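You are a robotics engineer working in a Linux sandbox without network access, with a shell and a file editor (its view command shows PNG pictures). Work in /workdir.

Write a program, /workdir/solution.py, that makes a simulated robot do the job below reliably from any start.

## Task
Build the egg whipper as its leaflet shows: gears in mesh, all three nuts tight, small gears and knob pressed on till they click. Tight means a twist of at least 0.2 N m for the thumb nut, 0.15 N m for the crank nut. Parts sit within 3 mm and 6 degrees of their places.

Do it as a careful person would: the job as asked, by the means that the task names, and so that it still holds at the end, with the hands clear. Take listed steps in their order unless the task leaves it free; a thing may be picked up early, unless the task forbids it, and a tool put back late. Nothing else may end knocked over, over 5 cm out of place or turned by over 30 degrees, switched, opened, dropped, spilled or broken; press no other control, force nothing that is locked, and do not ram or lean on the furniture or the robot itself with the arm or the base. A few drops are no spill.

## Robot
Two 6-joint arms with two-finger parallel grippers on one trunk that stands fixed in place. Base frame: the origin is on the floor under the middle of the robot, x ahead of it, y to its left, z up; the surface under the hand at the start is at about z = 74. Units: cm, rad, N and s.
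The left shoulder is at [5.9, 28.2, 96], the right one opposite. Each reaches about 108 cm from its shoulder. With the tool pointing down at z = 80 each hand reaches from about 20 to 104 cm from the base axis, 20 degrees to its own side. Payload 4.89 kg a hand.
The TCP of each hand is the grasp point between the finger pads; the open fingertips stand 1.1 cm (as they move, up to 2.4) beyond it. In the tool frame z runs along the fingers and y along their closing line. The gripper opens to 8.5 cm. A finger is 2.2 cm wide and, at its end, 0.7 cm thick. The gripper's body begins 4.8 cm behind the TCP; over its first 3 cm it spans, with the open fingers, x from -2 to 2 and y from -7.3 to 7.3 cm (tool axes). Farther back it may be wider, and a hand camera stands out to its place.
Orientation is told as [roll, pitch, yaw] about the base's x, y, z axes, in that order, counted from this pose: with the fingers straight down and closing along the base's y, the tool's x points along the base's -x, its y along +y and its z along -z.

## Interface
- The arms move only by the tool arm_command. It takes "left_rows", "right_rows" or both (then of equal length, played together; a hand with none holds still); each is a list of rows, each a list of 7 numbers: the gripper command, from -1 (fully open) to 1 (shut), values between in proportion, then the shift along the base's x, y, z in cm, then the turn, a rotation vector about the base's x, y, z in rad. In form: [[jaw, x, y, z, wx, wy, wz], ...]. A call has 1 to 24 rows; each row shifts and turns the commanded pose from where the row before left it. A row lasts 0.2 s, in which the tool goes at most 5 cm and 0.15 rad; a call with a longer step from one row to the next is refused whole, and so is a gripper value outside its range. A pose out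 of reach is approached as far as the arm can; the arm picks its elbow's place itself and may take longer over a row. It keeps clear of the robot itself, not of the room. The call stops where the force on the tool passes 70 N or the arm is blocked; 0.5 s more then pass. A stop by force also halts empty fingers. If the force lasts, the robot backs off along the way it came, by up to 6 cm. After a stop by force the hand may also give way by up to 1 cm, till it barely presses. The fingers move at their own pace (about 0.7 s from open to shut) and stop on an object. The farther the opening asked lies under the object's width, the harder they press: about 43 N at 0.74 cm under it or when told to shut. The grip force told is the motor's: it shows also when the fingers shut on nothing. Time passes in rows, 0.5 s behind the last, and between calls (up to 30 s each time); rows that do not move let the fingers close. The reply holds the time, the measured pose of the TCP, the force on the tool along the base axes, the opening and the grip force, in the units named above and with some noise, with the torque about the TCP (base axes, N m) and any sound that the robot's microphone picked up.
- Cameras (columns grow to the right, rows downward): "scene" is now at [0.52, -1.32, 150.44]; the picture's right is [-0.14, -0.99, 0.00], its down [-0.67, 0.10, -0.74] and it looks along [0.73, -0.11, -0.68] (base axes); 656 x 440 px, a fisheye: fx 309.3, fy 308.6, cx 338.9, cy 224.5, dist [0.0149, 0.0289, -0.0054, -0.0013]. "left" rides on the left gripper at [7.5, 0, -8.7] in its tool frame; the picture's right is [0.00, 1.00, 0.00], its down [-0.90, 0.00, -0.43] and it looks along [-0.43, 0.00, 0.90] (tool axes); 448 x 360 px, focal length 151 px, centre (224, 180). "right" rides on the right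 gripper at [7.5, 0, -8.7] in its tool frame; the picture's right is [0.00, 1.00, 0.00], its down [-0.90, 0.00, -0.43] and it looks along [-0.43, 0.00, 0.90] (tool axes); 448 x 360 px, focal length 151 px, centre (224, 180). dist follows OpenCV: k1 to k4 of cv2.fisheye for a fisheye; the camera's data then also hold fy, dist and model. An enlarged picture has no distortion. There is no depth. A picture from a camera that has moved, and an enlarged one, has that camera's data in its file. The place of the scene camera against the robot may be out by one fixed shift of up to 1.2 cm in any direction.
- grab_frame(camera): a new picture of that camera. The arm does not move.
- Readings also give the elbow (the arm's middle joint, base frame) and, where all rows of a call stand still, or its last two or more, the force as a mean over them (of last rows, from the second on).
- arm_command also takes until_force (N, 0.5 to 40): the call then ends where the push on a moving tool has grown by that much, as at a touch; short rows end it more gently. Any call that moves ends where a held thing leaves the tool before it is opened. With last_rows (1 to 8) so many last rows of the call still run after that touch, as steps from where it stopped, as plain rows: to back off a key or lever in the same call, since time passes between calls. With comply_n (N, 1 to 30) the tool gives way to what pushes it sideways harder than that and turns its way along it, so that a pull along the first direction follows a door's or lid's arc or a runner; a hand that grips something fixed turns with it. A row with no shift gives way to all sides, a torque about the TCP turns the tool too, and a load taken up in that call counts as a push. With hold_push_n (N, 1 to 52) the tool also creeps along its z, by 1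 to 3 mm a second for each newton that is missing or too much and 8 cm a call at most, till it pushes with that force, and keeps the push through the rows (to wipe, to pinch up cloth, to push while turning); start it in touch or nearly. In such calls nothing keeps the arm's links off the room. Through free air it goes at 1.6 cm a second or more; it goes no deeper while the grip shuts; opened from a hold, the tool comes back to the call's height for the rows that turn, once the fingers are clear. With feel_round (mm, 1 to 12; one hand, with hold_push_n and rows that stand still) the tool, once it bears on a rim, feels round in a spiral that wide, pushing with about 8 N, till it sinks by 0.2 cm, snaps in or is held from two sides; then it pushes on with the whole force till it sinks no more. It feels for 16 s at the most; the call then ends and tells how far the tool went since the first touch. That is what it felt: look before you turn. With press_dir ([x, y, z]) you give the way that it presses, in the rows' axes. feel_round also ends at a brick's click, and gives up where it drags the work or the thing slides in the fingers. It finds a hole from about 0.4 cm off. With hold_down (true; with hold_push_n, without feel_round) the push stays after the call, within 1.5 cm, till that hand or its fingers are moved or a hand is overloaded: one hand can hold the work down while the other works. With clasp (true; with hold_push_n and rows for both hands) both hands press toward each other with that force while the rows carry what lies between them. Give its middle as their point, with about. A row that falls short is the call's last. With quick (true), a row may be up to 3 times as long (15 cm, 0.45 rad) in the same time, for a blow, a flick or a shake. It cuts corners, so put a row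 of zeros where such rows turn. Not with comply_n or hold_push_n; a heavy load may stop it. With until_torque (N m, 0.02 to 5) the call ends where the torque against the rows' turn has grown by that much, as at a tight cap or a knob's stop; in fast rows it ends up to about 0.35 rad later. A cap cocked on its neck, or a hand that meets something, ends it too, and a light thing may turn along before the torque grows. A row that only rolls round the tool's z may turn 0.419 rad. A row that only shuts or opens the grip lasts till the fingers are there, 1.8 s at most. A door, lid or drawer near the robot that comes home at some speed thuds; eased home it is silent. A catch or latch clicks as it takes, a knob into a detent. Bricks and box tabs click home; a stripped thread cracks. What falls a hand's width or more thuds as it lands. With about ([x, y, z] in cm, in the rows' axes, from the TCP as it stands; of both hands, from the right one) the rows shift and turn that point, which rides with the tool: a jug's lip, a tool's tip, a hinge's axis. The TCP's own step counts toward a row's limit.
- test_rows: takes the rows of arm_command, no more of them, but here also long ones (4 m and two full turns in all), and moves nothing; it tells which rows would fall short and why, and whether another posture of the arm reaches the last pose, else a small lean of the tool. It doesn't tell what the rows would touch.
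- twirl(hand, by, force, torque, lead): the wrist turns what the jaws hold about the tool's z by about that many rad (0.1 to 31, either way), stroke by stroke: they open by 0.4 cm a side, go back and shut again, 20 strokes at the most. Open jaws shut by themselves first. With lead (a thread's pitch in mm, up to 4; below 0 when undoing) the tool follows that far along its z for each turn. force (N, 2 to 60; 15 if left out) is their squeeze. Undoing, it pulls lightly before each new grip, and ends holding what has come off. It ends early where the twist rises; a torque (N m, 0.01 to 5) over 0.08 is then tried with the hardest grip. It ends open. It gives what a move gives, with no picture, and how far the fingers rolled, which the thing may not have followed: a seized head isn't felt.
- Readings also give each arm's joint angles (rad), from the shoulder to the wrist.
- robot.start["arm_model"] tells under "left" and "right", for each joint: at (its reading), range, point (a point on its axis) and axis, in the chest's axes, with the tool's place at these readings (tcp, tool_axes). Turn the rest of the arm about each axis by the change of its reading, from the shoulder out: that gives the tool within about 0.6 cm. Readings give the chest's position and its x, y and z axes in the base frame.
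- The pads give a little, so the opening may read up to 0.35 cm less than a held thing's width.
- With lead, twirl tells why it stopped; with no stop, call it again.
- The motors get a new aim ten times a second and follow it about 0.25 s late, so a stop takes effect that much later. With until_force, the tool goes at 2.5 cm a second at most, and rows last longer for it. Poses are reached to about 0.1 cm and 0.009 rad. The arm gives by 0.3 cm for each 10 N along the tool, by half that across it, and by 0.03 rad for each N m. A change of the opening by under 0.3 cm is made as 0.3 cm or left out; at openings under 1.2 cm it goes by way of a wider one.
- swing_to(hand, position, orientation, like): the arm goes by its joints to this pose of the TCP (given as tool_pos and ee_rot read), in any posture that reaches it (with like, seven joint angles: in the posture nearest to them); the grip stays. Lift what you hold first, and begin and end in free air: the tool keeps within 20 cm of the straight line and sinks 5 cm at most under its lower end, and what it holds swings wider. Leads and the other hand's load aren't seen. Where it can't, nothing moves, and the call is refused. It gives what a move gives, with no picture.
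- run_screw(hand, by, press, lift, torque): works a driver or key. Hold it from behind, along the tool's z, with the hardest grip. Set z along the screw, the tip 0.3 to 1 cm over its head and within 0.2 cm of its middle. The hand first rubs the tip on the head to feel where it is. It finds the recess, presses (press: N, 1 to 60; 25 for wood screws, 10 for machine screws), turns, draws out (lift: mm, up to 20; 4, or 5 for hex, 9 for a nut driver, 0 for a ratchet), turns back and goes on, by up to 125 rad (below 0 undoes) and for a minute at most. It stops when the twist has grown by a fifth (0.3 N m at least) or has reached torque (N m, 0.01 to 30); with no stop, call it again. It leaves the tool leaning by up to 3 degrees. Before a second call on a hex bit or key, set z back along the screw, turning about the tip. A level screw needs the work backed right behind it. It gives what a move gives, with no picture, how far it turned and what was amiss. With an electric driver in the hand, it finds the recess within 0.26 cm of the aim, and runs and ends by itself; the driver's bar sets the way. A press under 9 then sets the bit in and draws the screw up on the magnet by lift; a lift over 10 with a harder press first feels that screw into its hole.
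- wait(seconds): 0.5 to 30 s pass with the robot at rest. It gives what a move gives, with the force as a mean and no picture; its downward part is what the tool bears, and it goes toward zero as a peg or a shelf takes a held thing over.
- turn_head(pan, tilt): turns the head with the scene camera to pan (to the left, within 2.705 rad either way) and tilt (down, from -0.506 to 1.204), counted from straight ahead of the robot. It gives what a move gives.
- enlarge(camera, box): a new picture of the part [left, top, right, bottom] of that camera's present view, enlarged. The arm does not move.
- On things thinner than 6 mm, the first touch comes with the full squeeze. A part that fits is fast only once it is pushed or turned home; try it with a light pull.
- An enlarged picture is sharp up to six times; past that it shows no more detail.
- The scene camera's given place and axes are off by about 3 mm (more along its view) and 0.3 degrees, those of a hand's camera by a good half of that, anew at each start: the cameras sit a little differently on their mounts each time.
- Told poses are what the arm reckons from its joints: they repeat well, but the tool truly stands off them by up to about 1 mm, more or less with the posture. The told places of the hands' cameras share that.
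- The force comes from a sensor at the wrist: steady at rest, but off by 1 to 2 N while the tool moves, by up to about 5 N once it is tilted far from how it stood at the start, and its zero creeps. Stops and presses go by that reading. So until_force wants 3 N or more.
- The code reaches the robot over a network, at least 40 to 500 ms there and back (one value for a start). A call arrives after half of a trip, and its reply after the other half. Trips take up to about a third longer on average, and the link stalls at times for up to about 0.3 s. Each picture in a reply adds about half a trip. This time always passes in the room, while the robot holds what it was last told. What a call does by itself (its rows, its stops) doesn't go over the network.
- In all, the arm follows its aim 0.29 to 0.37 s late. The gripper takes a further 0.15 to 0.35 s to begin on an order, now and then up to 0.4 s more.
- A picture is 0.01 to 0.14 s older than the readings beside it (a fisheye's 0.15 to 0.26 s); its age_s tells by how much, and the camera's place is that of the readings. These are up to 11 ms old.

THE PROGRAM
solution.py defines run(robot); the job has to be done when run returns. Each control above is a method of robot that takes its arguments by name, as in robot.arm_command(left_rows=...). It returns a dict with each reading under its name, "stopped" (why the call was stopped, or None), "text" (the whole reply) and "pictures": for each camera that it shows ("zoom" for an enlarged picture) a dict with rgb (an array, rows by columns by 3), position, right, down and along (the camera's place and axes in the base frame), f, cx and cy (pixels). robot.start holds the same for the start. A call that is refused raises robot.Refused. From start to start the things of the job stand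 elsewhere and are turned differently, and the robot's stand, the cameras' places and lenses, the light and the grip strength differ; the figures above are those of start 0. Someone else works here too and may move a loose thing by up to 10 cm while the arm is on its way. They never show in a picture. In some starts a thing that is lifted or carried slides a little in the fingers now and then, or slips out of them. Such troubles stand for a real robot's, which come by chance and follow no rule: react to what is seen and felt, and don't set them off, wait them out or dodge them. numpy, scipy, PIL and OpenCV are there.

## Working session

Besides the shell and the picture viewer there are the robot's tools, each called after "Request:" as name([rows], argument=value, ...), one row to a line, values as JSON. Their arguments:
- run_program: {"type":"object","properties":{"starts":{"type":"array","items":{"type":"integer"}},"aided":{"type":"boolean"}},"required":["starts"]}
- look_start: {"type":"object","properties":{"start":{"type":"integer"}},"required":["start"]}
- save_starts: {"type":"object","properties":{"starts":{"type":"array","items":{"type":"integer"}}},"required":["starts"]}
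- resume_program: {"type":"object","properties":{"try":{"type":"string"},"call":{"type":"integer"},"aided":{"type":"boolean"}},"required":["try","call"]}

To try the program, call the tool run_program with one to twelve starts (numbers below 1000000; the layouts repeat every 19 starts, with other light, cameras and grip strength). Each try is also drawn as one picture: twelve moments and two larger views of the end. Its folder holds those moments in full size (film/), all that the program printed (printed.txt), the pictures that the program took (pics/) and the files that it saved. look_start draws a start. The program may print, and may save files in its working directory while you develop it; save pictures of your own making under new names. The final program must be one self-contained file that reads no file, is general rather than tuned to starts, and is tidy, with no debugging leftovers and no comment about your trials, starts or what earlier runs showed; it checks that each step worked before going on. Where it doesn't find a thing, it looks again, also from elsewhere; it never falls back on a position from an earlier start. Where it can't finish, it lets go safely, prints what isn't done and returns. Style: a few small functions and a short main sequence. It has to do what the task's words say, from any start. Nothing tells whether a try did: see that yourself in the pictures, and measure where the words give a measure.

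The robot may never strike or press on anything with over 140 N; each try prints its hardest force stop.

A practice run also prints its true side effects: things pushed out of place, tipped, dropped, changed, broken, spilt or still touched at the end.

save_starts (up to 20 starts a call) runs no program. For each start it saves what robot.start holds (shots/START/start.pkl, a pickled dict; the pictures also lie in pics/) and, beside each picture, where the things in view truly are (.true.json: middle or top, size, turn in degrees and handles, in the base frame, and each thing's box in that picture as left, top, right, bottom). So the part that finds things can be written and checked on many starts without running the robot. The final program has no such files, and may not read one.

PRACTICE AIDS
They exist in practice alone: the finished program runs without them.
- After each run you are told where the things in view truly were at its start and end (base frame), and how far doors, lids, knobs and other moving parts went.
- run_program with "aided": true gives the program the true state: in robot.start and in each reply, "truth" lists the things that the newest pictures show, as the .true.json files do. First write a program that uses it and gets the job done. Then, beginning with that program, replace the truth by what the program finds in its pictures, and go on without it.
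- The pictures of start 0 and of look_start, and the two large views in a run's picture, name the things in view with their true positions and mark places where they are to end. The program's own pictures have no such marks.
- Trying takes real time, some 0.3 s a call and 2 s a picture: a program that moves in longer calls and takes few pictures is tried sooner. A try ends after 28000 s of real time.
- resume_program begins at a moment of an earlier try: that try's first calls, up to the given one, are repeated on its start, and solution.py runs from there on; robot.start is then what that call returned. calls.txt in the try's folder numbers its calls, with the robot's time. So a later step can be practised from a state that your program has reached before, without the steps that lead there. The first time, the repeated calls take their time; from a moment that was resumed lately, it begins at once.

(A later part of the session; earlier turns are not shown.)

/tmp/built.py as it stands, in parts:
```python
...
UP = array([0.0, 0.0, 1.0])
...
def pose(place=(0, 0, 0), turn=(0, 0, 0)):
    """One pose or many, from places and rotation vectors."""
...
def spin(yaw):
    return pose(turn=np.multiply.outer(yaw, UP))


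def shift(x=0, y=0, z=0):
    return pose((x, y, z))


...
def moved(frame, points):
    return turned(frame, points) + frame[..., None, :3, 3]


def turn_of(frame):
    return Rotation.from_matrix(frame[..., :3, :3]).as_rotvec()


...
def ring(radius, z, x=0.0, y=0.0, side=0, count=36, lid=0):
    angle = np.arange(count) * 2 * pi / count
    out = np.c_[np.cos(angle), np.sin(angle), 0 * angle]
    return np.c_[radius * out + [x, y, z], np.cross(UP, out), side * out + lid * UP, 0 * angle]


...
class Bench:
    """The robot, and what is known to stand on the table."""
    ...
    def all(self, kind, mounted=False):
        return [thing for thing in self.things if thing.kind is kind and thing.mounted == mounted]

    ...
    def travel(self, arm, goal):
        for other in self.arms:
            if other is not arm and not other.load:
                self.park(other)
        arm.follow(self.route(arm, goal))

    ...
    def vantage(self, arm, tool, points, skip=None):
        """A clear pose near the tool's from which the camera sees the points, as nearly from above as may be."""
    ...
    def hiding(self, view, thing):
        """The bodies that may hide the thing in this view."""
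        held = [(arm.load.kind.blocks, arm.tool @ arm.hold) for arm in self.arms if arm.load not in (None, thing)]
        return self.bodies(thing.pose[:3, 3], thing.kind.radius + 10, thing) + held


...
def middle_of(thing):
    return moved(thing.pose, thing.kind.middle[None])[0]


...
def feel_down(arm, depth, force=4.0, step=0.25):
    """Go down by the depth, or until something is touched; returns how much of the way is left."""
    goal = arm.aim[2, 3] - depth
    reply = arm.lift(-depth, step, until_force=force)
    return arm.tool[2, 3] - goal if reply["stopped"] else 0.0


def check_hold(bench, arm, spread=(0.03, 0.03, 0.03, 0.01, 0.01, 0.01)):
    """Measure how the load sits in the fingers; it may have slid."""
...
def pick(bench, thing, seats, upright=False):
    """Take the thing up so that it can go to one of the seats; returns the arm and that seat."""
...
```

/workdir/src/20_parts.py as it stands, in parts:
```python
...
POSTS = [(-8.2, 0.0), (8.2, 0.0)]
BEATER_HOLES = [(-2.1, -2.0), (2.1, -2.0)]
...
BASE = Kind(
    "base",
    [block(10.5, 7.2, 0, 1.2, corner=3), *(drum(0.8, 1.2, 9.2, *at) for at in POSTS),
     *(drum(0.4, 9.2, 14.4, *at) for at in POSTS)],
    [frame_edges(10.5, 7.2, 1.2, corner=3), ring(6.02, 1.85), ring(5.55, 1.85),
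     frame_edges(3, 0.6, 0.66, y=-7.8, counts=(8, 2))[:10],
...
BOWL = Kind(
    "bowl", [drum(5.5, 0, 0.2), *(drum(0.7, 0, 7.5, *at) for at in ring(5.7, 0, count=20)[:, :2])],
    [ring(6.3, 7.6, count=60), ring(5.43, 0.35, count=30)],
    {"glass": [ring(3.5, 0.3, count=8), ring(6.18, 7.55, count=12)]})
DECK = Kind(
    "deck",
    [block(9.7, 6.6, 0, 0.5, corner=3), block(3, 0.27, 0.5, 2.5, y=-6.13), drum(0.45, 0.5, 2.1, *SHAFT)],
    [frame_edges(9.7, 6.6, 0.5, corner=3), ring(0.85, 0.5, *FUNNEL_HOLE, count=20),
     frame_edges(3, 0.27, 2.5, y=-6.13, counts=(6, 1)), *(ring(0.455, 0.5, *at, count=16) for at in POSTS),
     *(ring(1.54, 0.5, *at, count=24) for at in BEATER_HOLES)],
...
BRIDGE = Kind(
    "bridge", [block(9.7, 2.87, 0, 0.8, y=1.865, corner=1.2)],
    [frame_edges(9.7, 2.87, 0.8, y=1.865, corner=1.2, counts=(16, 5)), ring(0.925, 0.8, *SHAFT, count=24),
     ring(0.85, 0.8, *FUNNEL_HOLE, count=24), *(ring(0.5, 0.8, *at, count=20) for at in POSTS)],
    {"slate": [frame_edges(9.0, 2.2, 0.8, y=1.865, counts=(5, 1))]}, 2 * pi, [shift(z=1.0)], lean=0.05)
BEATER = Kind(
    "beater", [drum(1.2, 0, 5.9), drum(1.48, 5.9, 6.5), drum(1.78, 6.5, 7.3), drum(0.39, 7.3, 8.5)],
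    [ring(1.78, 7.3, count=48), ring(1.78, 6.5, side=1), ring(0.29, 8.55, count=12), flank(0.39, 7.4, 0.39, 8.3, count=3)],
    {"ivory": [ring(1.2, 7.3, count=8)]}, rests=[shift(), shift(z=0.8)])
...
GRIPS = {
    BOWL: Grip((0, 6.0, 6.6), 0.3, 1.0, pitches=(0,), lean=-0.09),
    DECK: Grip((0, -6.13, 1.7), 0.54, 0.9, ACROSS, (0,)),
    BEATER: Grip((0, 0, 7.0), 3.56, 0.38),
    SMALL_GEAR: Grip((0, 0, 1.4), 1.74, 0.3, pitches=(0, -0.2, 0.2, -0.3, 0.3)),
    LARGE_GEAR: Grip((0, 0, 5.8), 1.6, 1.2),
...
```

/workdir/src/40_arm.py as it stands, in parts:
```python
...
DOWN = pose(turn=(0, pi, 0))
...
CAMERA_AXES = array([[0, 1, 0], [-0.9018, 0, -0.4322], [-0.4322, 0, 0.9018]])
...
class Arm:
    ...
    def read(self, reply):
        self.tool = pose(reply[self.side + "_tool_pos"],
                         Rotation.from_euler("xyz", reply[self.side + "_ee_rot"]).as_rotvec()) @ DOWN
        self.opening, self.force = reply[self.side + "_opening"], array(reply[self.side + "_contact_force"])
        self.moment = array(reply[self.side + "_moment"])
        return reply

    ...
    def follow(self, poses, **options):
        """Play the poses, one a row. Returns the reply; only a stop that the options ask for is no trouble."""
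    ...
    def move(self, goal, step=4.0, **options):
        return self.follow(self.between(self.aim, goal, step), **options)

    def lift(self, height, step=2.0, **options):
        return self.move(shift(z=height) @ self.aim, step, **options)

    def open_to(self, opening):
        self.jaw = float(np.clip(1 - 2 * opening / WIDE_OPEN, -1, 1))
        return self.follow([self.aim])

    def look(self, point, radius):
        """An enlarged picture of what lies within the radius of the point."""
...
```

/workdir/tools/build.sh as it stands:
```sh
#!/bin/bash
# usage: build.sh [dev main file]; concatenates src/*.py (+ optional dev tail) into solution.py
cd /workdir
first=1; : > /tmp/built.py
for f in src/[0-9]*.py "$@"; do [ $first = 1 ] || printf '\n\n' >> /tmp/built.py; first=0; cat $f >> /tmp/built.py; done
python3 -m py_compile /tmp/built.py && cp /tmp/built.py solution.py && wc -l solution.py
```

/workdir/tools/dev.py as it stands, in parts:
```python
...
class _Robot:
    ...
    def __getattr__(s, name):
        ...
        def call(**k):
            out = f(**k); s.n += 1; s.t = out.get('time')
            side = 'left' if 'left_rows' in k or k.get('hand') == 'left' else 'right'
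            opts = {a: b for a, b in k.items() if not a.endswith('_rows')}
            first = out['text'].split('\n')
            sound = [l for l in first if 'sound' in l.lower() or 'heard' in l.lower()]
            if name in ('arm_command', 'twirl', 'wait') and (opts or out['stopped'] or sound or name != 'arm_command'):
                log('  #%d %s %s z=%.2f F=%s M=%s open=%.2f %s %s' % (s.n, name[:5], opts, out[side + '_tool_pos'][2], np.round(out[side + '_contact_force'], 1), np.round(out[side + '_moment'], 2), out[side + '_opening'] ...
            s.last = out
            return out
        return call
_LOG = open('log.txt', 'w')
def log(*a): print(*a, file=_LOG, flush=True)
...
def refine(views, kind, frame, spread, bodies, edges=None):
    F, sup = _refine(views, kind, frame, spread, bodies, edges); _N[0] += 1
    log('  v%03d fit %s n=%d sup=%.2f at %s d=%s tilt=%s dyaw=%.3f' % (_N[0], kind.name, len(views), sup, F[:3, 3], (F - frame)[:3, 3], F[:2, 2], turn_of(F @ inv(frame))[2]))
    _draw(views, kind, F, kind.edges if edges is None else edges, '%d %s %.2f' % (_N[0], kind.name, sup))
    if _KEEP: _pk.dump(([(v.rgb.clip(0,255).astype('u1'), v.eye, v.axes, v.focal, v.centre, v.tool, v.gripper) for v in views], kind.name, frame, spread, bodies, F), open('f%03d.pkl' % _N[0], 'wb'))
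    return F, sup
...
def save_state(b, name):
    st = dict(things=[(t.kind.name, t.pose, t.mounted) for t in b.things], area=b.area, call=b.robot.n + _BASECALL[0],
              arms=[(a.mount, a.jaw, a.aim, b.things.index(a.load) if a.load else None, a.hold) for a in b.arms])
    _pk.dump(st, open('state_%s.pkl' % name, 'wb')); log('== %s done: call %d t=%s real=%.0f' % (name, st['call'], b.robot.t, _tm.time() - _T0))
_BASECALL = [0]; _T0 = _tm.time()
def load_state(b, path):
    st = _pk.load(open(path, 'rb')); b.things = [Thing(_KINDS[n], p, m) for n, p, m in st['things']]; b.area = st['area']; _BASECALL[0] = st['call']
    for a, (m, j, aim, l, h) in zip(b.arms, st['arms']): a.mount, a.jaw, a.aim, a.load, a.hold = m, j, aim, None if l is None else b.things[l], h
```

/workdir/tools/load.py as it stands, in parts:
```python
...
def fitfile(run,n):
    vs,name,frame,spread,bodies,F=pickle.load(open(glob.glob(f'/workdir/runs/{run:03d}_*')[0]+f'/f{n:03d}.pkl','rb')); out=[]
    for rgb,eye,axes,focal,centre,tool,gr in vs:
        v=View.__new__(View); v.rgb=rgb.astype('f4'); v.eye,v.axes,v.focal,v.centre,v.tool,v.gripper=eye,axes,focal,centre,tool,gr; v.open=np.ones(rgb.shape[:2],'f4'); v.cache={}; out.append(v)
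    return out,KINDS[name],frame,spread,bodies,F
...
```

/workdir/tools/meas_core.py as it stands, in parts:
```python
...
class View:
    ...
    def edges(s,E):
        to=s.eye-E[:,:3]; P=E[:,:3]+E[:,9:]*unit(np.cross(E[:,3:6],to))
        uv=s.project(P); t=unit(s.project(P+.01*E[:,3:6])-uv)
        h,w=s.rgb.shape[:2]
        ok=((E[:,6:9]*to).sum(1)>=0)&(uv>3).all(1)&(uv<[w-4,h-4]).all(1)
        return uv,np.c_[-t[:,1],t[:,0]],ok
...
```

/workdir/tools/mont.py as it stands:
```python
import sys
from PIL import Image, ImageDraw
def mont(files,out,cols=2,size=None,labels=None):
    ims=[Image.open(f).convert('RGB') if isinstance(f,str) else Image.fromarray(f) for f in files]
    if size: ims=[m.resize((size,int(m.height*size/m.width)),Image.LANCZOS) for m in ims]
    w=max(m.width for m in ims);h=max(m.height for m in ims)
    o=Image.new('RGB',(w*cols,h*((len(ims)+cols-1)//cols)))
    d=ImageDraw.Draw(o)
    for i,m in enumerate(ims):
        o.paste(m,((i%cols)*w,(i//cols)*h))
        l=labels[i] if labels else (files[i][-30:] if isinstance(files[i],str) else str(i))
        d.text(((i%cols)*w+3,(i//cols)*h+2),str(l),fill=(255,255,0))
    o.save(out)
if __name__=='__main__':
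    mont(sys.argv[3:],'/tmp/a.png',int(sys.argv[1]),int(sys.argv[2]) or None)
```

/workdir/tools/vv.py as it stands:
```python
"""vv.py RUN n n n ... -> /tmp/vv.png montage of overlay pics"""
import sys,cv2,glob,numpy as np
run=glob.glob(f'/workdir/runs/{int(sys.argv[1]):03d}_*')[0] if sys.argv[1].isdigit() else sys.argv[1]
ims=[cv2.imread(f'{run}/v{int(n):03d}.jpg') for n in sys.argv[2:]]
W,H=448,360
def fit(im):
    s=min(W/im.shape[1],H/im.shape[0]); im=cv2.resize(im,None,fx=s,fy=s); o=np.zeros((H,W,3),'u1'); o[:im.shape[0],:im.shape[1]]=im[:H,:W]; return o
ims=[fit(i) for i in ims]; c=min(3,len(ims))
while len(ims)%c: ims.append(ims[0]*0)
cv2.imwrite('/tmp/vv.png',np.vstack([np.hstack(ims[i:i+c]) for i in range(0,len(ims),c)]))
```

View /tmp/a.png

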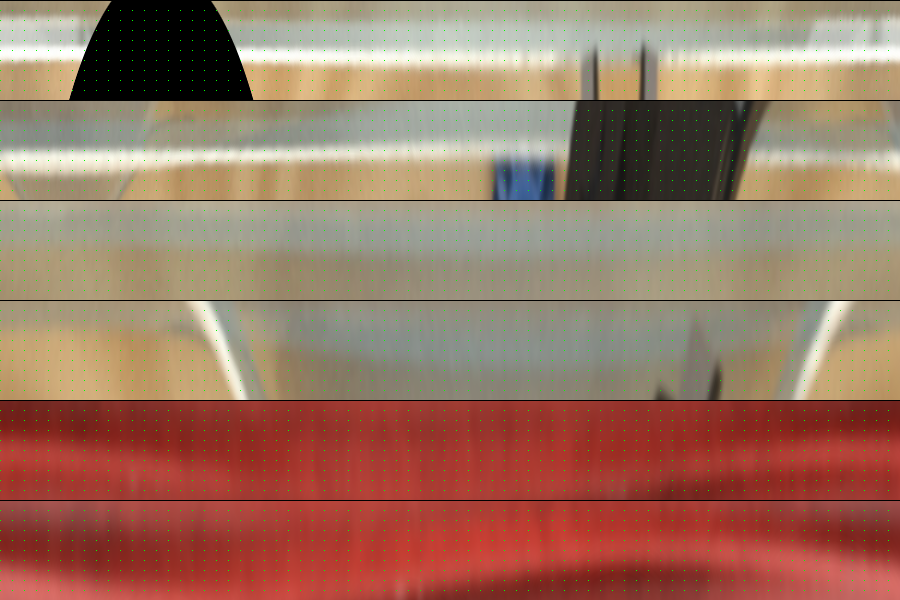

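```bash
cd /workdir && python3 - <<'EOF'
p='src/20_parts.py'; s=open(p).read()
s=s.replace("[ring(6.3, 7.6, count=60), ring(5.43, 0.35, count=30)],","[ring(6.31, 7.56, count=60), ring(6.17, 7.56, count=60), ring(5.43, 0.35, count=30)],")
open(p,'w').write(s)
p='tools/dev.py'; s=open(p).read()
s=s.replace("(out['stopped'] or '')[:70]","(out['stopped'] or '')[:160]")
s=s.replace("out = f(**k); s.n += 1; s.t = out.get('time')","out = f(**k); s.n += 1; s.t = out.get('time') or getattr(s, 't', 0); s.truth = out.get('truth') or getattr(s, 'truth', [])\n            print('#%d' % (s.n + _BASECALL[0]), name, out['text'], file=_FULL, flush=True)")
s=s.replace("_LOG = open('log.txt', 'w')","_LOG = open('log.txt', 'w'); _FULL = open('full.txt', 'w')")
s=s.replace("(s.n, name[:5],","(s.n + _BASECALL[0], name[:5],")
s+='''
def tru(b, word):
    for t in b.robot.truth:
        if word in t['name']: log('   TRUE', t['name'], 'W', moved(inv(b.base.pose), array([t['centre']]))[0], 'yaw', t['yaw'], 'tilt', t.get('tilt'), t.get('foot_top_z'))
def snap(b, name, point=None, half=40):
    """scene camera close-up"""
    p = b.robot.grab_frame(camera='scene')['pictures']['scene'] if not hasattr(b, '_cam') else b._cam; b._cam = p
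    q = array([p['right'], p['down'], p['along']]) @ ((b.base.pose[:3, 3] + 10 * UP if point is None else point) - p['position'])
    r = np.hypot(*q[:2]); u = array([p['cx'], p['cy']]) + p['f'] * np.arctan2(r, q[2]) * q[:2] / r
    z = b.robot.enlarge(camera='scene', box=[int(x) for x in (*(u - half), *(u + half))])['pictures']['zoom']
    cv2.imwrite(name + '.jpg', z['rgb'][..., ::-1])
'''
open(p,'w').write(s)
EOF
cat > tools/m2.py <<'EOF'
def carry_along(bench, host, frame):
    change = frame @ inv(host.pose)
    for thing in bench.things:
        if thing is host or thing.mounted and host.kind in (BASE, DECK, BRIDGE):
            thing.pose = change @ thing.pose

def sight(bench, arm, host, tool, points):
    """Measure the host from above the points, which are given in its frame."""
    points = moved(host.pose, points)
    bench.travel(arm, bench.vantage(arm, tool, points))
    views = [arm.look(moved(host.pose, host.kind.edges[:, :3]).mean(0), host.kind.span + 0.5)]
    if host.kind.span > 4:
        views.append(arm.look(points.mean(0), norm(points - points.mean(0), axis=1).max() + 1.5))
    frame, support = refine(views, host.kind, host.pose, (0.3, 0.3, 0.02, 0.002, 0.002, 0.03), bench.hiding(views[0], host))
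    carry_along(bench, host, frame)

def put(bench, arm, host, seat, entry, points, force=8, step=0.3):
    thing=arm.load
    local = inv(host.pose) @ seat
    goal = lambda h: shift(z=h) @ host.pose @ local @ inv(arm.hold)
    sight(bench, arm, host, goal(entry), points)
    bench.travel(arm, goal(entry+1.2))
    check_hold(bench, arm)
    arm.move(goal(entry+.6))
    left=feel_down(arm, entry+.6+.8, force, step)
    log('left',left-.8, 'part in base', (inv(bench.base.pose)@arm.tool@arm.hold)[:3,3])
    arm.follow([arm.aim]*3, until_force=20)
    return left-.8
def release(bench, arm):
    thing=arm.load
    thing.pose=arm.tool@arm.hold
    arm.open_to(GRIPS[thing.kind].width+1.0); arm.load=None; thing.mounted=True
    arm.lift(4)
    v=arm.look(middle_of(thing),thing.kind.span+1)
    thing.pose,_=refine([v],thing.kind,thing.pose,(.2,.2,.2,.03,.03,.03),bench.hiding(v,thing))
    log('in base',(inv(bench.base.pose)@thing.pose)[:3,3]); tru(bench, thing.kind.name)
ALL=spin(np.arange(24)*pi/12)
TOPS=[ring(0.35,14.4,*at,count=6)[:,:3] for at in POSTS]
def run(robot):
    bench=Bench(_Robot(robot))
    load_state(bench,'/workdir/runs/009_start0/state_cal.pkl')
    base=bench.base
    arm,seat=pick(bench,bench.all(BOWL)[0],base.pose@shift(z=1.2)@ALL); put(bench,arm,base,seat,13.2,ring(6,1.85,count=12)[:,:3]); release(bench,arm)
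    snap(bench,'bowl')
    save_state(bench,'bowl')
    arm,seat=pick(bench,bench.all(DECK)[0],base.pose@shift(z=9.2)[None]); put(bench,arm,base,seat,5.2,np.vstack(TOPS)); release(bench,arm)
    save_state(bench,'deck')
    deck=bench.all(DECK,True)[0]; deck.pose=base.pose@shift(z=9.2)
    for at in BEATER_HOLES:
        arm,seat=pick(bench,bench.all(BEATER)[0],deck.pose@shift(*at,-6)@ALL); put(bench,arm,deck,seat,6.5,ring(1.6,.5,*at,count=8)[:,:3]); release(bench,arm)
    save_state(bench,'beaters')
EOF
tools/build.sh tools/dev.py tools/m2.py
```

```text
1082 solution.py
```

Request:
resume_program(try="runs/009_start0", call=27, aided=true)

```text
start 0: the program ran to its end; ended at 207 s after 92 calls; force stops 0; side effects: none; picture: runs/010_start0/film.png
truly, at the start (base frame, cm): whipper base middle [50.4, -4.7, 81.2], turned 104.0 degrees; whipper bowl middle [57.3, -26.9, 77.8], turned -71.0 degrees; gear deck middle [47.9, 19.6, 76.2], turned -4.0 degrees; bridge plate middle [70.0, 17.7, 75.8], turned -100.0 degrees; beater middle [85.7, -41.4, 78.2], turned 165.0 degrees; beater middle [63.9, -39.7, 78.2], turned 174.0 degrees; large gear middle [71.4, -10.2, 78.5], turned 31.0 degrees; spacer sleeve middle [60.8, 35.2, 75.3], turned -49.0 degrees; spacer sleeve middle [45.0, 30.0, 75.3], turned -47.0 degrees; crank arm middle [71.3, 0.9, 75.2], turned -61.0 degrees; funnel middle [95.5, -29.4, 77.3], turned -68.0 degrees; yolk strainer middle [82.7, -34.4, 74.9], turned 80.0 degrees; small gear middle [38.3, -26.9, 74.8], turned -76.0 degrees; small gear middle [42.5, -35.1, 74.8], turned 21.0 degrees; thumb nut middle [79.0, 27.4, 74.8], turned -52.0 degrees; thumb nut middle [42.3, 40.8, 74.8], turned 52.0 degrees
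truly, at the end (base frame, cm): whipper base middle [50.4, -4.6, 81.2], turned 104.0 degrees; whipper bowl middle [49.9, -4.8, 79.4], turned 134.0 degrees; gear deck middle [49.9, -4.8, 84.5], turned 104.0 degrees; bridge plate middle [70.0, 17.7, 75.8], turned -100.0 degrees; beater middle [52.3, -6.5, 81.5], turned -145.0 degrees; beater middle [51.4, -2.3, 81.5], turned 97.0 degrees; large gear middle [71.4, -10.2, 78.5], turned 31.0 degrees; spacer sleeve middle [60.8, 35.2, 75.3], turned -49.0 degrees; spacer sleeve middle [45.0, 30.0, 75.3], turned -47.0 degrees; crank arm middle [71.3, 0.9, 75.2], turned -61.0 degrees; yolk strainer middle [82.7, -34.4, 74.9], turned 80.0 degrees; small gear middle [38.3, -26.9, 74.8], turned -76.0 degrees; small gear middle [42.5, -35.1, 74.8], turned 21.0 degrees; thumb nut middle [79.0, 27.4, 74.8], turned -52.0 degrees; thumb nut middle [42.3, 40.8, 74.8], turned 52.0 degrees; crank nut middle [89.1, 22.6, 74.8], turned -126.0 degrees
solution.py:884: RuntimeWarning: invalid value encountered in sqrt
  cost = np.log1p(np.exp(-gaps / 0.8).sum(-1)) + 0.03 * arm.roll(tools) ** 2 + 2.5 * (1 + tools[:, 2, 2]) ** 0.5
```

```bash
cd /workdir/runs/010_start0 && cat log.txt; grep -n -A22 "stopped in row" full.txt | head -60 | cut -c1-400
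```

```text
  v001 fit bowl n=1 sup=0.98 at [ 57.456 -26.896  74.095] d=[-0.012 -0.035  0.095] tilt=[-0.002 -0.003] dyaw=0.000
  v002 fit bowl n=2 sup=0.83 at [ 57.461 -26.894  74.09 ] d=[ 0.005  0.002 -0.006] tilt=[-0.002 -0.003] dyaw=-0.000
  #34 arm_c {'until_force': 5.0} z=81.93 F=[0.8 0.9 0.6] M=[-0.12  0.1   0.01] open=1.71  
  v003 fit bowl n=1 sup=0.31 at [ 57.52  -26.89   77.085] d=[ 0.005  0.002 -0.002] tilt=[-0.001 -0.004] dyaw=0.000
  v004 fit bowl n=1 sup=0.86 at [ 57.93  -27.128  76.87 ] d=[ 0.415 -0.236 -0.218] tilt=[-0.023  0.013] dyaw=0.000
  v005 fit base n=2 sup=0.74 at [49.936 -4.602 74.008] d=[0.009 0.151 0.008] tilt=[ 0.    -0.002] dyaw=0.001
  v006 fit bowl n=1 sup=0.83 at [50.    -4.782 89.46 ] d=[ 0.013 -0.007  0.01 ] tilt=[ 0.006 -0.004] dyaw=0.000
  #45 arm_c {'until_force': 8} z=89.51 F=[-0.4  0.7 -1.7] M=[-0.11 -0.04 -0.02] open=0.36  
  #46 arm_c {'until_force': 8} z=83.82 F=[-2.  -0.7 -0.9] M=[ 0.01  0.06 -0.02] open=0.36 stopped in row 22 (right hand): the force on the tool changed by as much as was asked; the commanded pose now lies on the row's line, as far along as the tool g 
left 0.7388320377894899 part in base [-0.1    0.007  1.92 ]
  #47 arm_c {'until_force': 20} z=83.84 F=[-2.  -0.9 -0.9] M=[-0.01  0.07 -0.03] open=0.36  
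  v007 fit bowl n=1 sup=0.97 at [50.041 -4.735 75.739] d=[ 0.061 -0.036 -0.221] tilt=[-0.004 -0.002] dyaw=0.000
in base [-0.151 -0.071  1.732]
   TRUE whipper bowl W [-0.199 -0.017  5.393] yaw 134.0 tilt 0 [75.6, 83.1]
== bowl done: call 52 t=103.6 real=76
  v008 fit deck n=1 sup=0.98 at [47.95  19.419 74.911] d=[0.069 0.027 0.193] tilt=[-0.05   0.087] dyaw=-0.003
  v009 fit deck n=2 sup=0.98 at [47.981 19.446 74.958] d=[0.031 0.027 0.047] tilt=[-0.046  0.093] dyaw=-0.002
  #60 arm_c {'until_force': 5.0} z=78.77 F=[-0.3 -0.5  1.5] M=[ 0.1  -0.05  0.03] open=1.99  
  v010 fit deck n=1 sup=0.97 at [47.995 19.404 77.911] d=[-0.006 -0.053 -0.024] tilt=[-0.047  0.092] dyaw=0.003
  v011 fit base n=2 sup=0.81 at [49.826 -4.782 74.002] d=[-0.11  -0.179 -0.005] tilt=[ 0.002 -0.001] dyaw=-0.003
  v012 fit deck n=1 sup=0.77 at [49.776 -4.754 89.638] d=[ 0.005 -0.015 -0.011] tilt=[-0.005 -0.007] dyaw=-0.001
  #70 arm_c {'until_force': 8} z=90.19 F=[ 2.  -1.5  0.3] M=[ 0.17 -0.03 -0.06] open=0.59 stopped in row 10 (left hand): the force on the tool changed by as much as was asked; the commanded pose now lies on the row's line, as far along as the tool go 
left 3.7267364924342816 part in base [ 0.103  0.065 12.95 ]
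  #71 arm_c {'until_force': 20} z=90.24 F=[ 3.2 -1.8  1.4] M=[ 0.28  0.06 -0.05] open=0.59  
  v013 fit deck n=1 sup=0.44 at [49.774 -4.476 87.166] d=[-0.003  0.224  0.195] tilt=[ 0.023 -0.015] dyaw=0.029
in base [ 0.325 -0.001 13.163]
   TRUE gear deck W [ 0.     0.046 10.498] yaw 104.0 tilt 0 [83.2, 85.7]
== deck done: call 74 t=137.7 real=104
  v014 fit beater n=1 sup=0.94 at [ 85.863 -41.419  73.932] d=[-0.053  0.005 -0.068] tilt=[ 0.005 -0.001] dyaw=-0.000
  v015 fit beater n=2 sup=0.76 at [ 85.867 -41.383  73.915] d=[ 0.004  0.036 -0.017] tilt=[ 0.005 -0.001] dyaw=0.000
  #82 arm_c {'until_force': 5.0} z=82.80 F=[0.4 0.2 0.5] M=[-0.04  0.02 -0.02] open=5.01  
  v016 fit beater n=1 sup=0.87 at [ 85.868 -41.39   76.88 ] d=[0.001 0.002 0.005] tilt=[ 0.005 -0.003] dyaw=-0.000
  v017 fit deck n=2 sup=0.96 at [50.009 -4.819 83.215] d=[ 0.166 -0.03   0.012] tilt=[ 0.    -0.001] dyaw=0.006
  v018 fit beater n=1 sup=0.76 at [52.538 -6.51  84.853] d=[ 0.014 -0.014  0.002] tilt=[ 0.01  -0.001] dyaw=-0.000
  #92 arm_c {'until_force': 8} z=86.18 F=[0.3 0.9 0. ] M=[-0.11  0.03 -0.01] open=3.56  
  #93 arm_c {'until_force': 8} z=86.17 F=[0.1 0.  1.1] M=[ 0.    0.04 -0.02] open=3.56 stopped in row 3 (right hand): the force on the tool changed by as much as was asked; the commanded pose now lies on the row's line, as far along as the tool go 
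left 0.07979488466530138 part in base [-2.139 -2.042  3.281]
  #94 arm_c {'until_force': 20} z=86.17 F=[-0.1  0.4  0.6] M=[-0.04  0.   -0.02] open=3.56  
  v019 fit beater n=1 sup=0.93 at [52.497 -6.417 77.224] d=[-0.007 -0.018 -0.07 ] tilt=[0.    0.005] dyaw=-0.000
in base [-2.154 -2.031  3.211]
   TRUE beater W [-2.088 -1.843  7.587] yaw -154.0 tilt 0 [77.3, 85.8]
   TRUE beater W [-37.203  -5.083   4.21 ] yaw 174.0 tilt 0 [74.0, 82.5]
  v020 fit beater n=1 sup=0.98 at [ 64.087 -39.678  73.894] d=[-0.031  0.032 -0.106] tilt=[ 0.002 -0.004] dyaw=-0.000
  v021 fit beater n=2 sup=0.93 at [ 64.079 -39.663  73.927] d=[-0.008  0.015  0.032] tilt=[ 0.002 -0.003] dyaw=-0.000
  #104 arm_c {'until_force': 5.0} z=82.82 F=[-0.4  0.5  0.1] M=[-0.07 -0.07 -0.01] open=5.01  
  v022 fit beater n=1 sup=0.27 at [ 64.061 -39.672  76.904] d=[ 0.002 -0.009 -0.003] tilt=[ 0.003 -0.012] dyaw=-0.000
  v023 fit beater n=1 sup=0.84 at [ 64.04  -39.693  76.859] d=[-0.019 -0.029 -0.047] tilt=[ 0.026 -0.02 ] dyaw=0.000
  v024 fit deck n=2 sup=0.96 at [50.042 -4.817 83.219] d=[0.033 0.002 0.004] tilt=[0. 0.] dyaw=-0.005
  v025 fit beater n=1 sup=0.44 at [51.549 -2.333 84.837] d=[ 0.004  0.002 -0.002] tilt=[ 0.005 -0.   ] dyaw=0.000
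  v026 fit beater n=1 sup=0.77 at [51.669 -2.205 84.871] d=[0.124 0.13  0.032] tilt=[ 0.004 -0.009] dyaw=-0.002
  #114 arm_c {'until_force': 8} z=86.18 F=[-0.2  0.6  0.3] M=[-0.08  0.03 -0.02] open=3.56  
  #115 arm_c {'until_force': 8} z=86.17 F=[0.  1.  1.3] M=[-0.15 -0.02 -0.02] open=3.56 stopped in row 3 (right hand): the force on the tool changed by as much as was asked; the commanded pose now lies on the row's line, as far along as the tool go 
left 0.0421552079720271 part in base [ 2.05  -2.106  3.243]
  #116 arm_c {'until_force': 20} z=86.17 F=[0.  0.8 1.4] M=[-0.09 -0.03 -0.02] open=3.56  
  v027 fit beater n=1 sup=0.90 at [51.515 -2.276 77.215] d=[-0.098  0.037 -0.046] tilt=[-0.002 -0.004] dyaw=0.000
in base [ 2.122 -2.032  3.196]
   TRUE beater W [-2.169 -1.798  7.481] yaw -145.0 tilt 0 [77.3, 85.8]
   TRUE beater W [ 2.125 -1.914  7.481] yaw 97.0 tilt 0 [77.3, 85.8]
== beaters done: call 119 t=206.2 real=172
262:stopped in row 22 (right hand): the force on the tool changed by as much as was asked; the commanded pose now lies on the row's line, as far along as the tool got
263-#47 arm_command time: 100.5
264-left_tool_pos: [37.9, 52.94, 112.02]
265-left_ee_rot: [-0.002, -0.002, 0.004]
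266-left_contact_force: [0.6, -0.4, 0.0]
267-left_mean force: [0.7, -0.27, 0.1]
268-left_moment: [0.06, 0.08, 0.01]
269-left_opening: 8.51
270-left_gripper_force: 0.0
271-left_joint angles: [-0.742, -0.443, 0.0, 1.967, 1.524, 1.567, -0.737]
272-left_elbow: [-7.0, 29.21, 134.39]
273-right_tool_pos: [44.03, -4.51, 83.84]
274-right_ee_rot: [-0.117, 0.0, 1.552]
275-right_contact_force: [-2.0, -0.9, -0.9]
276-right_mean force: [-2.01, -0.75, -0.69]
277-right_moment: [-0.01, 0.07, -0.03]
278-right_opening: 0.36
279-right_gripper_force: 38.2
280-right_joint angles: [0.553, 0.33, 0.0, 2.087, 2.513, 1.634, -1.0]
281-right_elbow: [17.3, -34.21, 136.19]
282-right joints allow a turn about the tool's z of: [4.014, -1.92]
283-chest position: [-0.0, -0.0, 96.0]
284-chest axes: [[1.0, 0.0, 0.0], [0.0, 1.0, 0.0], [0.0, 0.0, 1.0]]
--
573:stopped in row 10 (left hand): the force on the tool changed by as much as was asked; the commanded pose now lies on the row's line, as far along as the tool got
574-#71 arm_command time: 134.6
575-left_tool_pos: [55.76, -3.39, 90.24]
576-left_ee_rot: [0.005, -0.009, 1.808]
577-left_contact_force: [3.2, -1.8, 1.4]
578-left_mean force: [2.67, -1.48, 1.43]
579-left_moment: [0.28, 0.06, -0.05]
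580-left_opening: 0.59
581-left_gripper_force: 42.1
582-left_joint angles: [0.539, 0.531, 0.0, 1.522, 2.042, 1.573, 2.349]
583-left_elbow: [24.11, 30.42, 132.68]
584-right_tool_pos: [38.03, -52.97, 111.94]
585-right_ee_rot: [-0.002, 0.007, 0.005]
586-right_contact_force: [-0.4, 0.1, -0.2]
587-right_mean force: [0.02, 0.21, -0.14]
588-right_moment: [-0.03, -0.09, -0.03]
589-right_opening: 1.29
590-right_gripper_force: 0.1
591-right_joint angles: [-0.733, -0.436, 0.0, 1.963, 1.524, 1.576, -0.738]
592-right_elbow: [-6.9, -29.49, 134.5]
593-left joints allow a turn about the tool's z of: [5.411, -0.698]
594-chest position: [0.01, -0.0, 96.0]
595-chest axes: [[1.0, 0.0, -0.0001], [0.0, 1.0, 0.0], [0.0001, 0.0, 1.0]]
--
903:stopped in row 3 (right hand): the force on the tool changed by as much as was asked; the commanded pose now lies on the row's line, as far along as the tool got
904-#94 arm_command time: 172.1
905-left_tool_pos: [37.94, 52.97, 111.96]
906-left_ee_rot: [-0.007, 0.009, 0.005]
907-left_contact_force: [-0.1, -0.6, 0.4]
908-left_mean force: [-0.07, -0.68, 0.11]
909-left_moment: [0.07, -0.02, -0.01]
910-left_opening: 1.6
911-left_gripper_force: 0.0
912-left_joint angles: [-0.74, -0.435, 0.0, 1.962, 1.515, 1.571, -0.735]
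913-left_elbow: [-6.8, 29.39, 134.51]
914-right_tool_pos: [52.48, -6.22, 86.17]
```

```bash
cd /workdir && python3 tools/vv.py 10 5 11 12 16 18 22 23 25 26
```

```text
(no output)
```

View /tmp/vv.png

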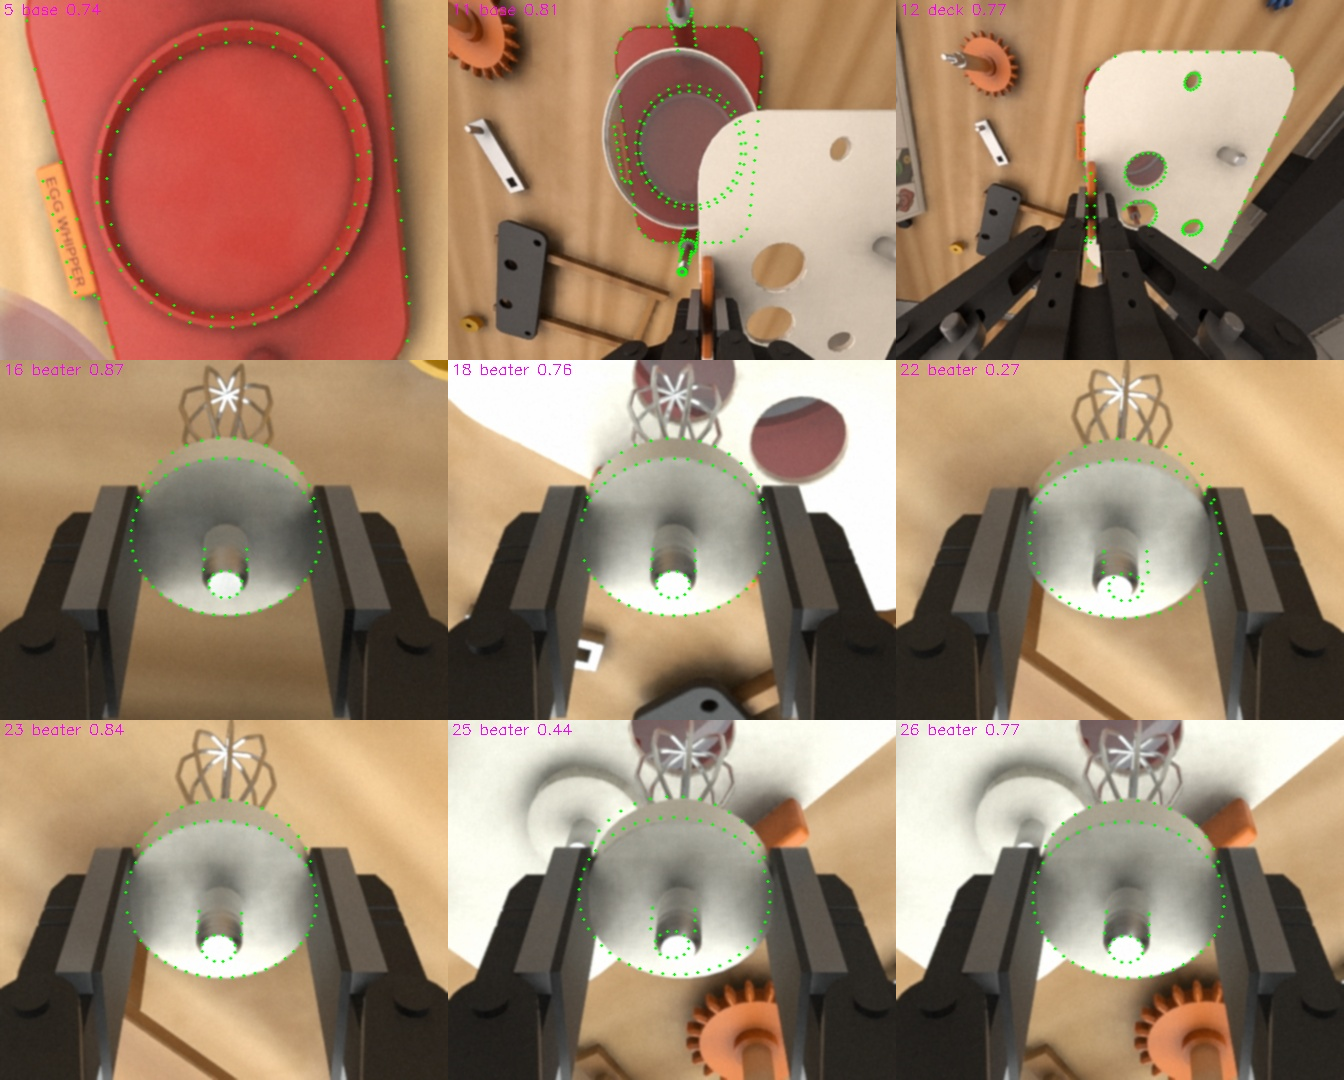

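```bash
cd /workdir && grep -A14 "^#106 \|^#107 " runs/010_start0/full.txt | cut -c1-600 | head -50; cat > /tmp/a.py <<'EOF'
exec(open('/workdir/tools/load.py').read())
np.set_printoptions(precision=4)
for n in (3,5,6,7,10,11,12,14,15,16,17,18,19,20,21,22,24,25):
    vs,k,fr,sp,b,F=fitfile(10,n); v=vs[-1]
    A=v.axes@v.tool[:3,:3]
    print(n,k.name,moved(inv(v.tool),v.eye[None])[0], Rotation.from_matrix(A.T@CAMERA_AXES).as_rotvec(), round(v.focal), v.centre)
EOF
python3 /tmp/a.py; ls runs/010_start0/pics | head -5; cat runs/010_start0/pics/$(ls runs/010_start0/pics | grep json | grep -v true| tail -1)
```

```text
#106 arm_command time: 187.7
left_tool_pos: [37.94, 52.97, 111.96]
left_ee_rot: [-0.007, 0.009, 0.005]
left_contact_force: [-0.1, -0.6, 1.1]
left_moment: [0.08, -0.01, 0.0]
left_opening: 1.6
left_gripper_force: 0.1
left_joint angles: [-0.74, -0.435, 0.0, 1.962, 1.515, 1.571, -0.735]
left_elbow: [-6.8, 29.39, 134.51]
right_tool_pos: [64.2, -39.77, 85.8]
right_ee_rot: [0.007, -0.002, 0.782]
right_contact_force: [0.1, 0.7, -1.1]
right_moment: [-0.13, -0.01, 0.01]
right_opening: 3.56
right_gripper_force: 42.8
--
#107 enlarge 4.48 times; it has an f, cx and cy of its own
#108 arm_command time: 191.6
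left_tool_pos: [37.95, 52.96, 111.96]
left_ee_rot: [-0.007, 0.009, 0.005]
left_contact_force: [0.1, -0.8, 0.4]
left_moment: [0.1, 0.0, 0.0]
left_opening: 1.6
left_gripper_force: 0.1
left_joint angles: [-0.738, -0.435, 0.0, 1.962, 1.517, 1.571, -0.735]
left_elbow: [-6.8, 29.39, 134.51]
right_tool_pos: [57.88, -6.41, 97.57]
right_ee_rot: [-0.025, -0.003, -0.543]
right_contact_force: [0.1, 0.0, -0.9]
right_moment: [0.0, -0.03, -0.02]
right_opening: 3.56
3 bowl [ 7.7228  0.0689 -8.8095] [ 0.0001  0.0045 -0.0002] 301 [346.8 152.6]
5 base [ 7.6469 -0.1363 -8.8217] [ 0.0029  0.004  -0.0001] 648 [142.1 488.1]
6 bowl [ 7.6445 -0.1133 -8.7991] [0.0027 0.0022 0.0002] 304 [339.1 154.4]
7 bowl [ 7.6668 -0.0838 -8.797 ] [0.0031 0.0026 0.0004] 386 [333.3 191. ]
10 deck [ 7.6482 -0.0994 -8.896 ] [-0.0017  0.0013  0.0008] 171 [194.7 169.9]
11 base [ 7.6414 -0.0472 -8.8712] [0.0011 0.0042 0.0002] 225 [258.5 267.4]
12 deck [ 7.6761  0.0498 -8.8465] [ 0.0034  0.0042 -0.0003] 171 [194.7 169.9]
14 beater [ 7.6092 -0.116  -8.7727] [ 0.0008 -0.0008 -0.0005] 813 [277.2 579.8]
15 beater [ 7.6052  0.0168 -8.766 ] [ 0.0023  0.0023 -0.0004] 904 [220.5 119.8]
16 beater [ 7.5948 -0.0138 -8.8215] [ 0.0015  0.0004 -0.0003] 672 [223.5  57.3]
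17 deck [ 7.6053 -0.0935 -8.7921] [0.0017 0.0015 0.0008] 908 [217.5 605.5]
18 beater [ 7.5864 -0.1068 -8.8341] [ 0.0033  0.0018 -0.0001] 672 [223.5  57.3]
19 beater [ 7.6105 -0.0663 -8.8275] [0.0024 0.0004 0.0009] 908 [223.5 143.5]
20 beater [ 7.5505 -0.006  -8.7796] [0.0024 0.0007 0.0002] 789 [257.4 615.2]
21 beater [ 7.589  -0.0798 -8.8555] [ 0.0031  0.0005 -0.0004] 908 [223.5 119.5]
22 beater [ 7.5931 -0.0735 -8.7703] [ 0.0032  0.0017 -0.0003] 678 [219.   58.5]
24 deck [ 7.5925 -0.0124 -8.8201] [-0.0013  0.0013 -0.001 ] 904 [202.6 621.5]
25 beater [ 7.557   0.0281 -8.8309] [-0.0001  0.0011 -0.    ] 681 [230.3  58. ]
034_zoom.json
034_zoom.png
037_zoom.json
037_zoom.png
038_zoom.json
{"position": [45.17, 1.9, 98.65], "right": [0.5229, 0.8521, -0.0247], "down": [0.7689, -0.4589, 0.4451], "along": [0.3679, -0.2517, -0.8951], "f": 907.7, "cx": 218.0, "cy": 150.0, "age_s": 0.024}
```

```bash
cd /workdir && cat > tools/m3.py <<'EOF'
def run(robot):
    bench=Bench(_Robot(robot))
    load_state(bench,'/workdir/runs/009_start0/state_cal.pkl')
    base=bench.base; arm=bench.arms[1]; R=bench.robot
    def err(tag,goal): log('%-10s t=%.2f'%(tag,R.t),'goal',(arm.tool-goal)[:3,3],turn_of(arm.tool@inv(goal))*1000,' aim',(arm.tool-arm.aim)[:3,3],turn_of(arm.tool@inv(arm.aim))*1000)
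    def waits(n,goal):
        for i in range(n): arm.read(R._r.wait(seconds=0.5)); R.t+=.5; err(' wait',goal)
    for yaw,dx in ((1.5,0),(-0.7,5),(0.4,-4)):
        goal=shift(50+dx,-5,100)@spin(yaw)@DOWN
        arm.move(goal); err('move',goal); waits(3,goal)
        goal=shift(z=-2)@goal; arm.move(goal,0.4); err('down',goal); waits(2,goal)
        for k in range(2):
            fix=goal@inv(arm.tool)@arm.aim
            arm.follow([shift(z=.5)@fix,fix,fix]); err('fix',goal); waits(1,goal)
        goal=shift(z=-3)@goal; arm.lift(-3,0.3); err('down',goal); waits(1,goal)
    arm.open_to(0)
    for x,y in ((0,0),(0,6.8),(0,5.8)):
        g=base.pose@shift(x,y,6)@DOWN
        arm.move(shift(z=14)@g) if x==y==0 else None
        arm.move(g); feel_down(arm,3,3,0.1); log('touch',x,y,arm.tool[2,3]-2.39-74,arm.force); arm.lift(3)
    arm.lift(15)
EOF
tools/build.sh tools/dev.py tools/m3.py
```

```text
1052 solution.py
```

Request:
resume_program(try="runs/009_start0", call=27)

```text
start 0: the program ran to its end; ended at 149 s after 51 calls; force stops 0; side effects: none; picture: runs/011_start0/film.png
truly, at the start (base frame, cm): whipper base middle [50.4, -4.7, 81.2], turned 104.0 degrees; whipper bowl middle [57.3, -26.9, 77.8], turned -71.0 degrees; gear deck middle [47.9, 19.6, 76.2], turned -4.0 degrees; bridge plate middle [70.0, 17.7, 75.8], turned -100.0 degrees; beater middle [85.7, -41.4, 78.2], turned 165.0 degrees; beater middle [63.9, -39.7, 78.2], turned 174.0 degrees; large gear middle [71.4, -10.2, 78.5], turned 31.0 degrees; spacer sleeve middle [60.8, 35.2, 75.3], turned -49.0 degrees; spacer sleeve middle [45.0, 30.0, 75.3], turned -47.0 degrees; crank arm middle [71.3, 0.9, 75.2], turned -61.0 degrees; funnel middle [95.5, -29.4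, 77.3], turned -68.0 degrees; yolk strainer middle [82.7, -34.4, 74.9], turned 80.0 degrees; small gear middle [38.3, -26.9, 74.8], turned -76.0 degrees; small gear middle [42.5, -35.1, 74.8], turned 21.0 degrees; thumb nut middle [79.0, 27.4, 74.8], turned -52.0 degrees; thumb nut middle [42.3, 40.8, 74.8], turned 52.0 degrees
truly, at the end (base frame, cm): whipper base middle [50.4, -4.7, 81.2], turned 104.0 degrees; whipper bowl middle [57.3, -26.9, 77.8], turned -71.0 degrees; gear deck middle [47.9, 19.6, 76.2], turned -4.0 degrees; bridge plate middle [70.0, 17.7, 75.8], turned -100.0 degrees; beater middle [63.9, -39.7, 78.2], turned 174.0 degrees; large gear middle [71.4, -10.2, 78.5], turned 31.0 degrees; spacer sleeve middle [60.8, 35.2, 75.3], turned -49.0 degrees; spacer sleeve middle [45.0, 30.0, 75.3], turned -47.0 degrees; crank arm middle [71.3, 0.9, 75.2], turned -61.0 degrees; yolk strainer middle [82.7, -34.4, 74.9], turned 80.0 degrees; small gear middle [38.3, -26.9, 74.8], turned -76.0 degrees; small gear middle [42.5, -35.1, 74.8], turned 21.0 degrees; thumb nut middle [79.0, 27.4, 74.8], turned -52.0 degrees; thumb nut middle [42.3, 40.8, 74.8], turned 52.0 degrees; crank nut middle [89.1, 22.6, 74.8], turned -126.0 degrees; crank knob middle [55.4, 35.0, 75.2], turned 147.0 degrees
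```

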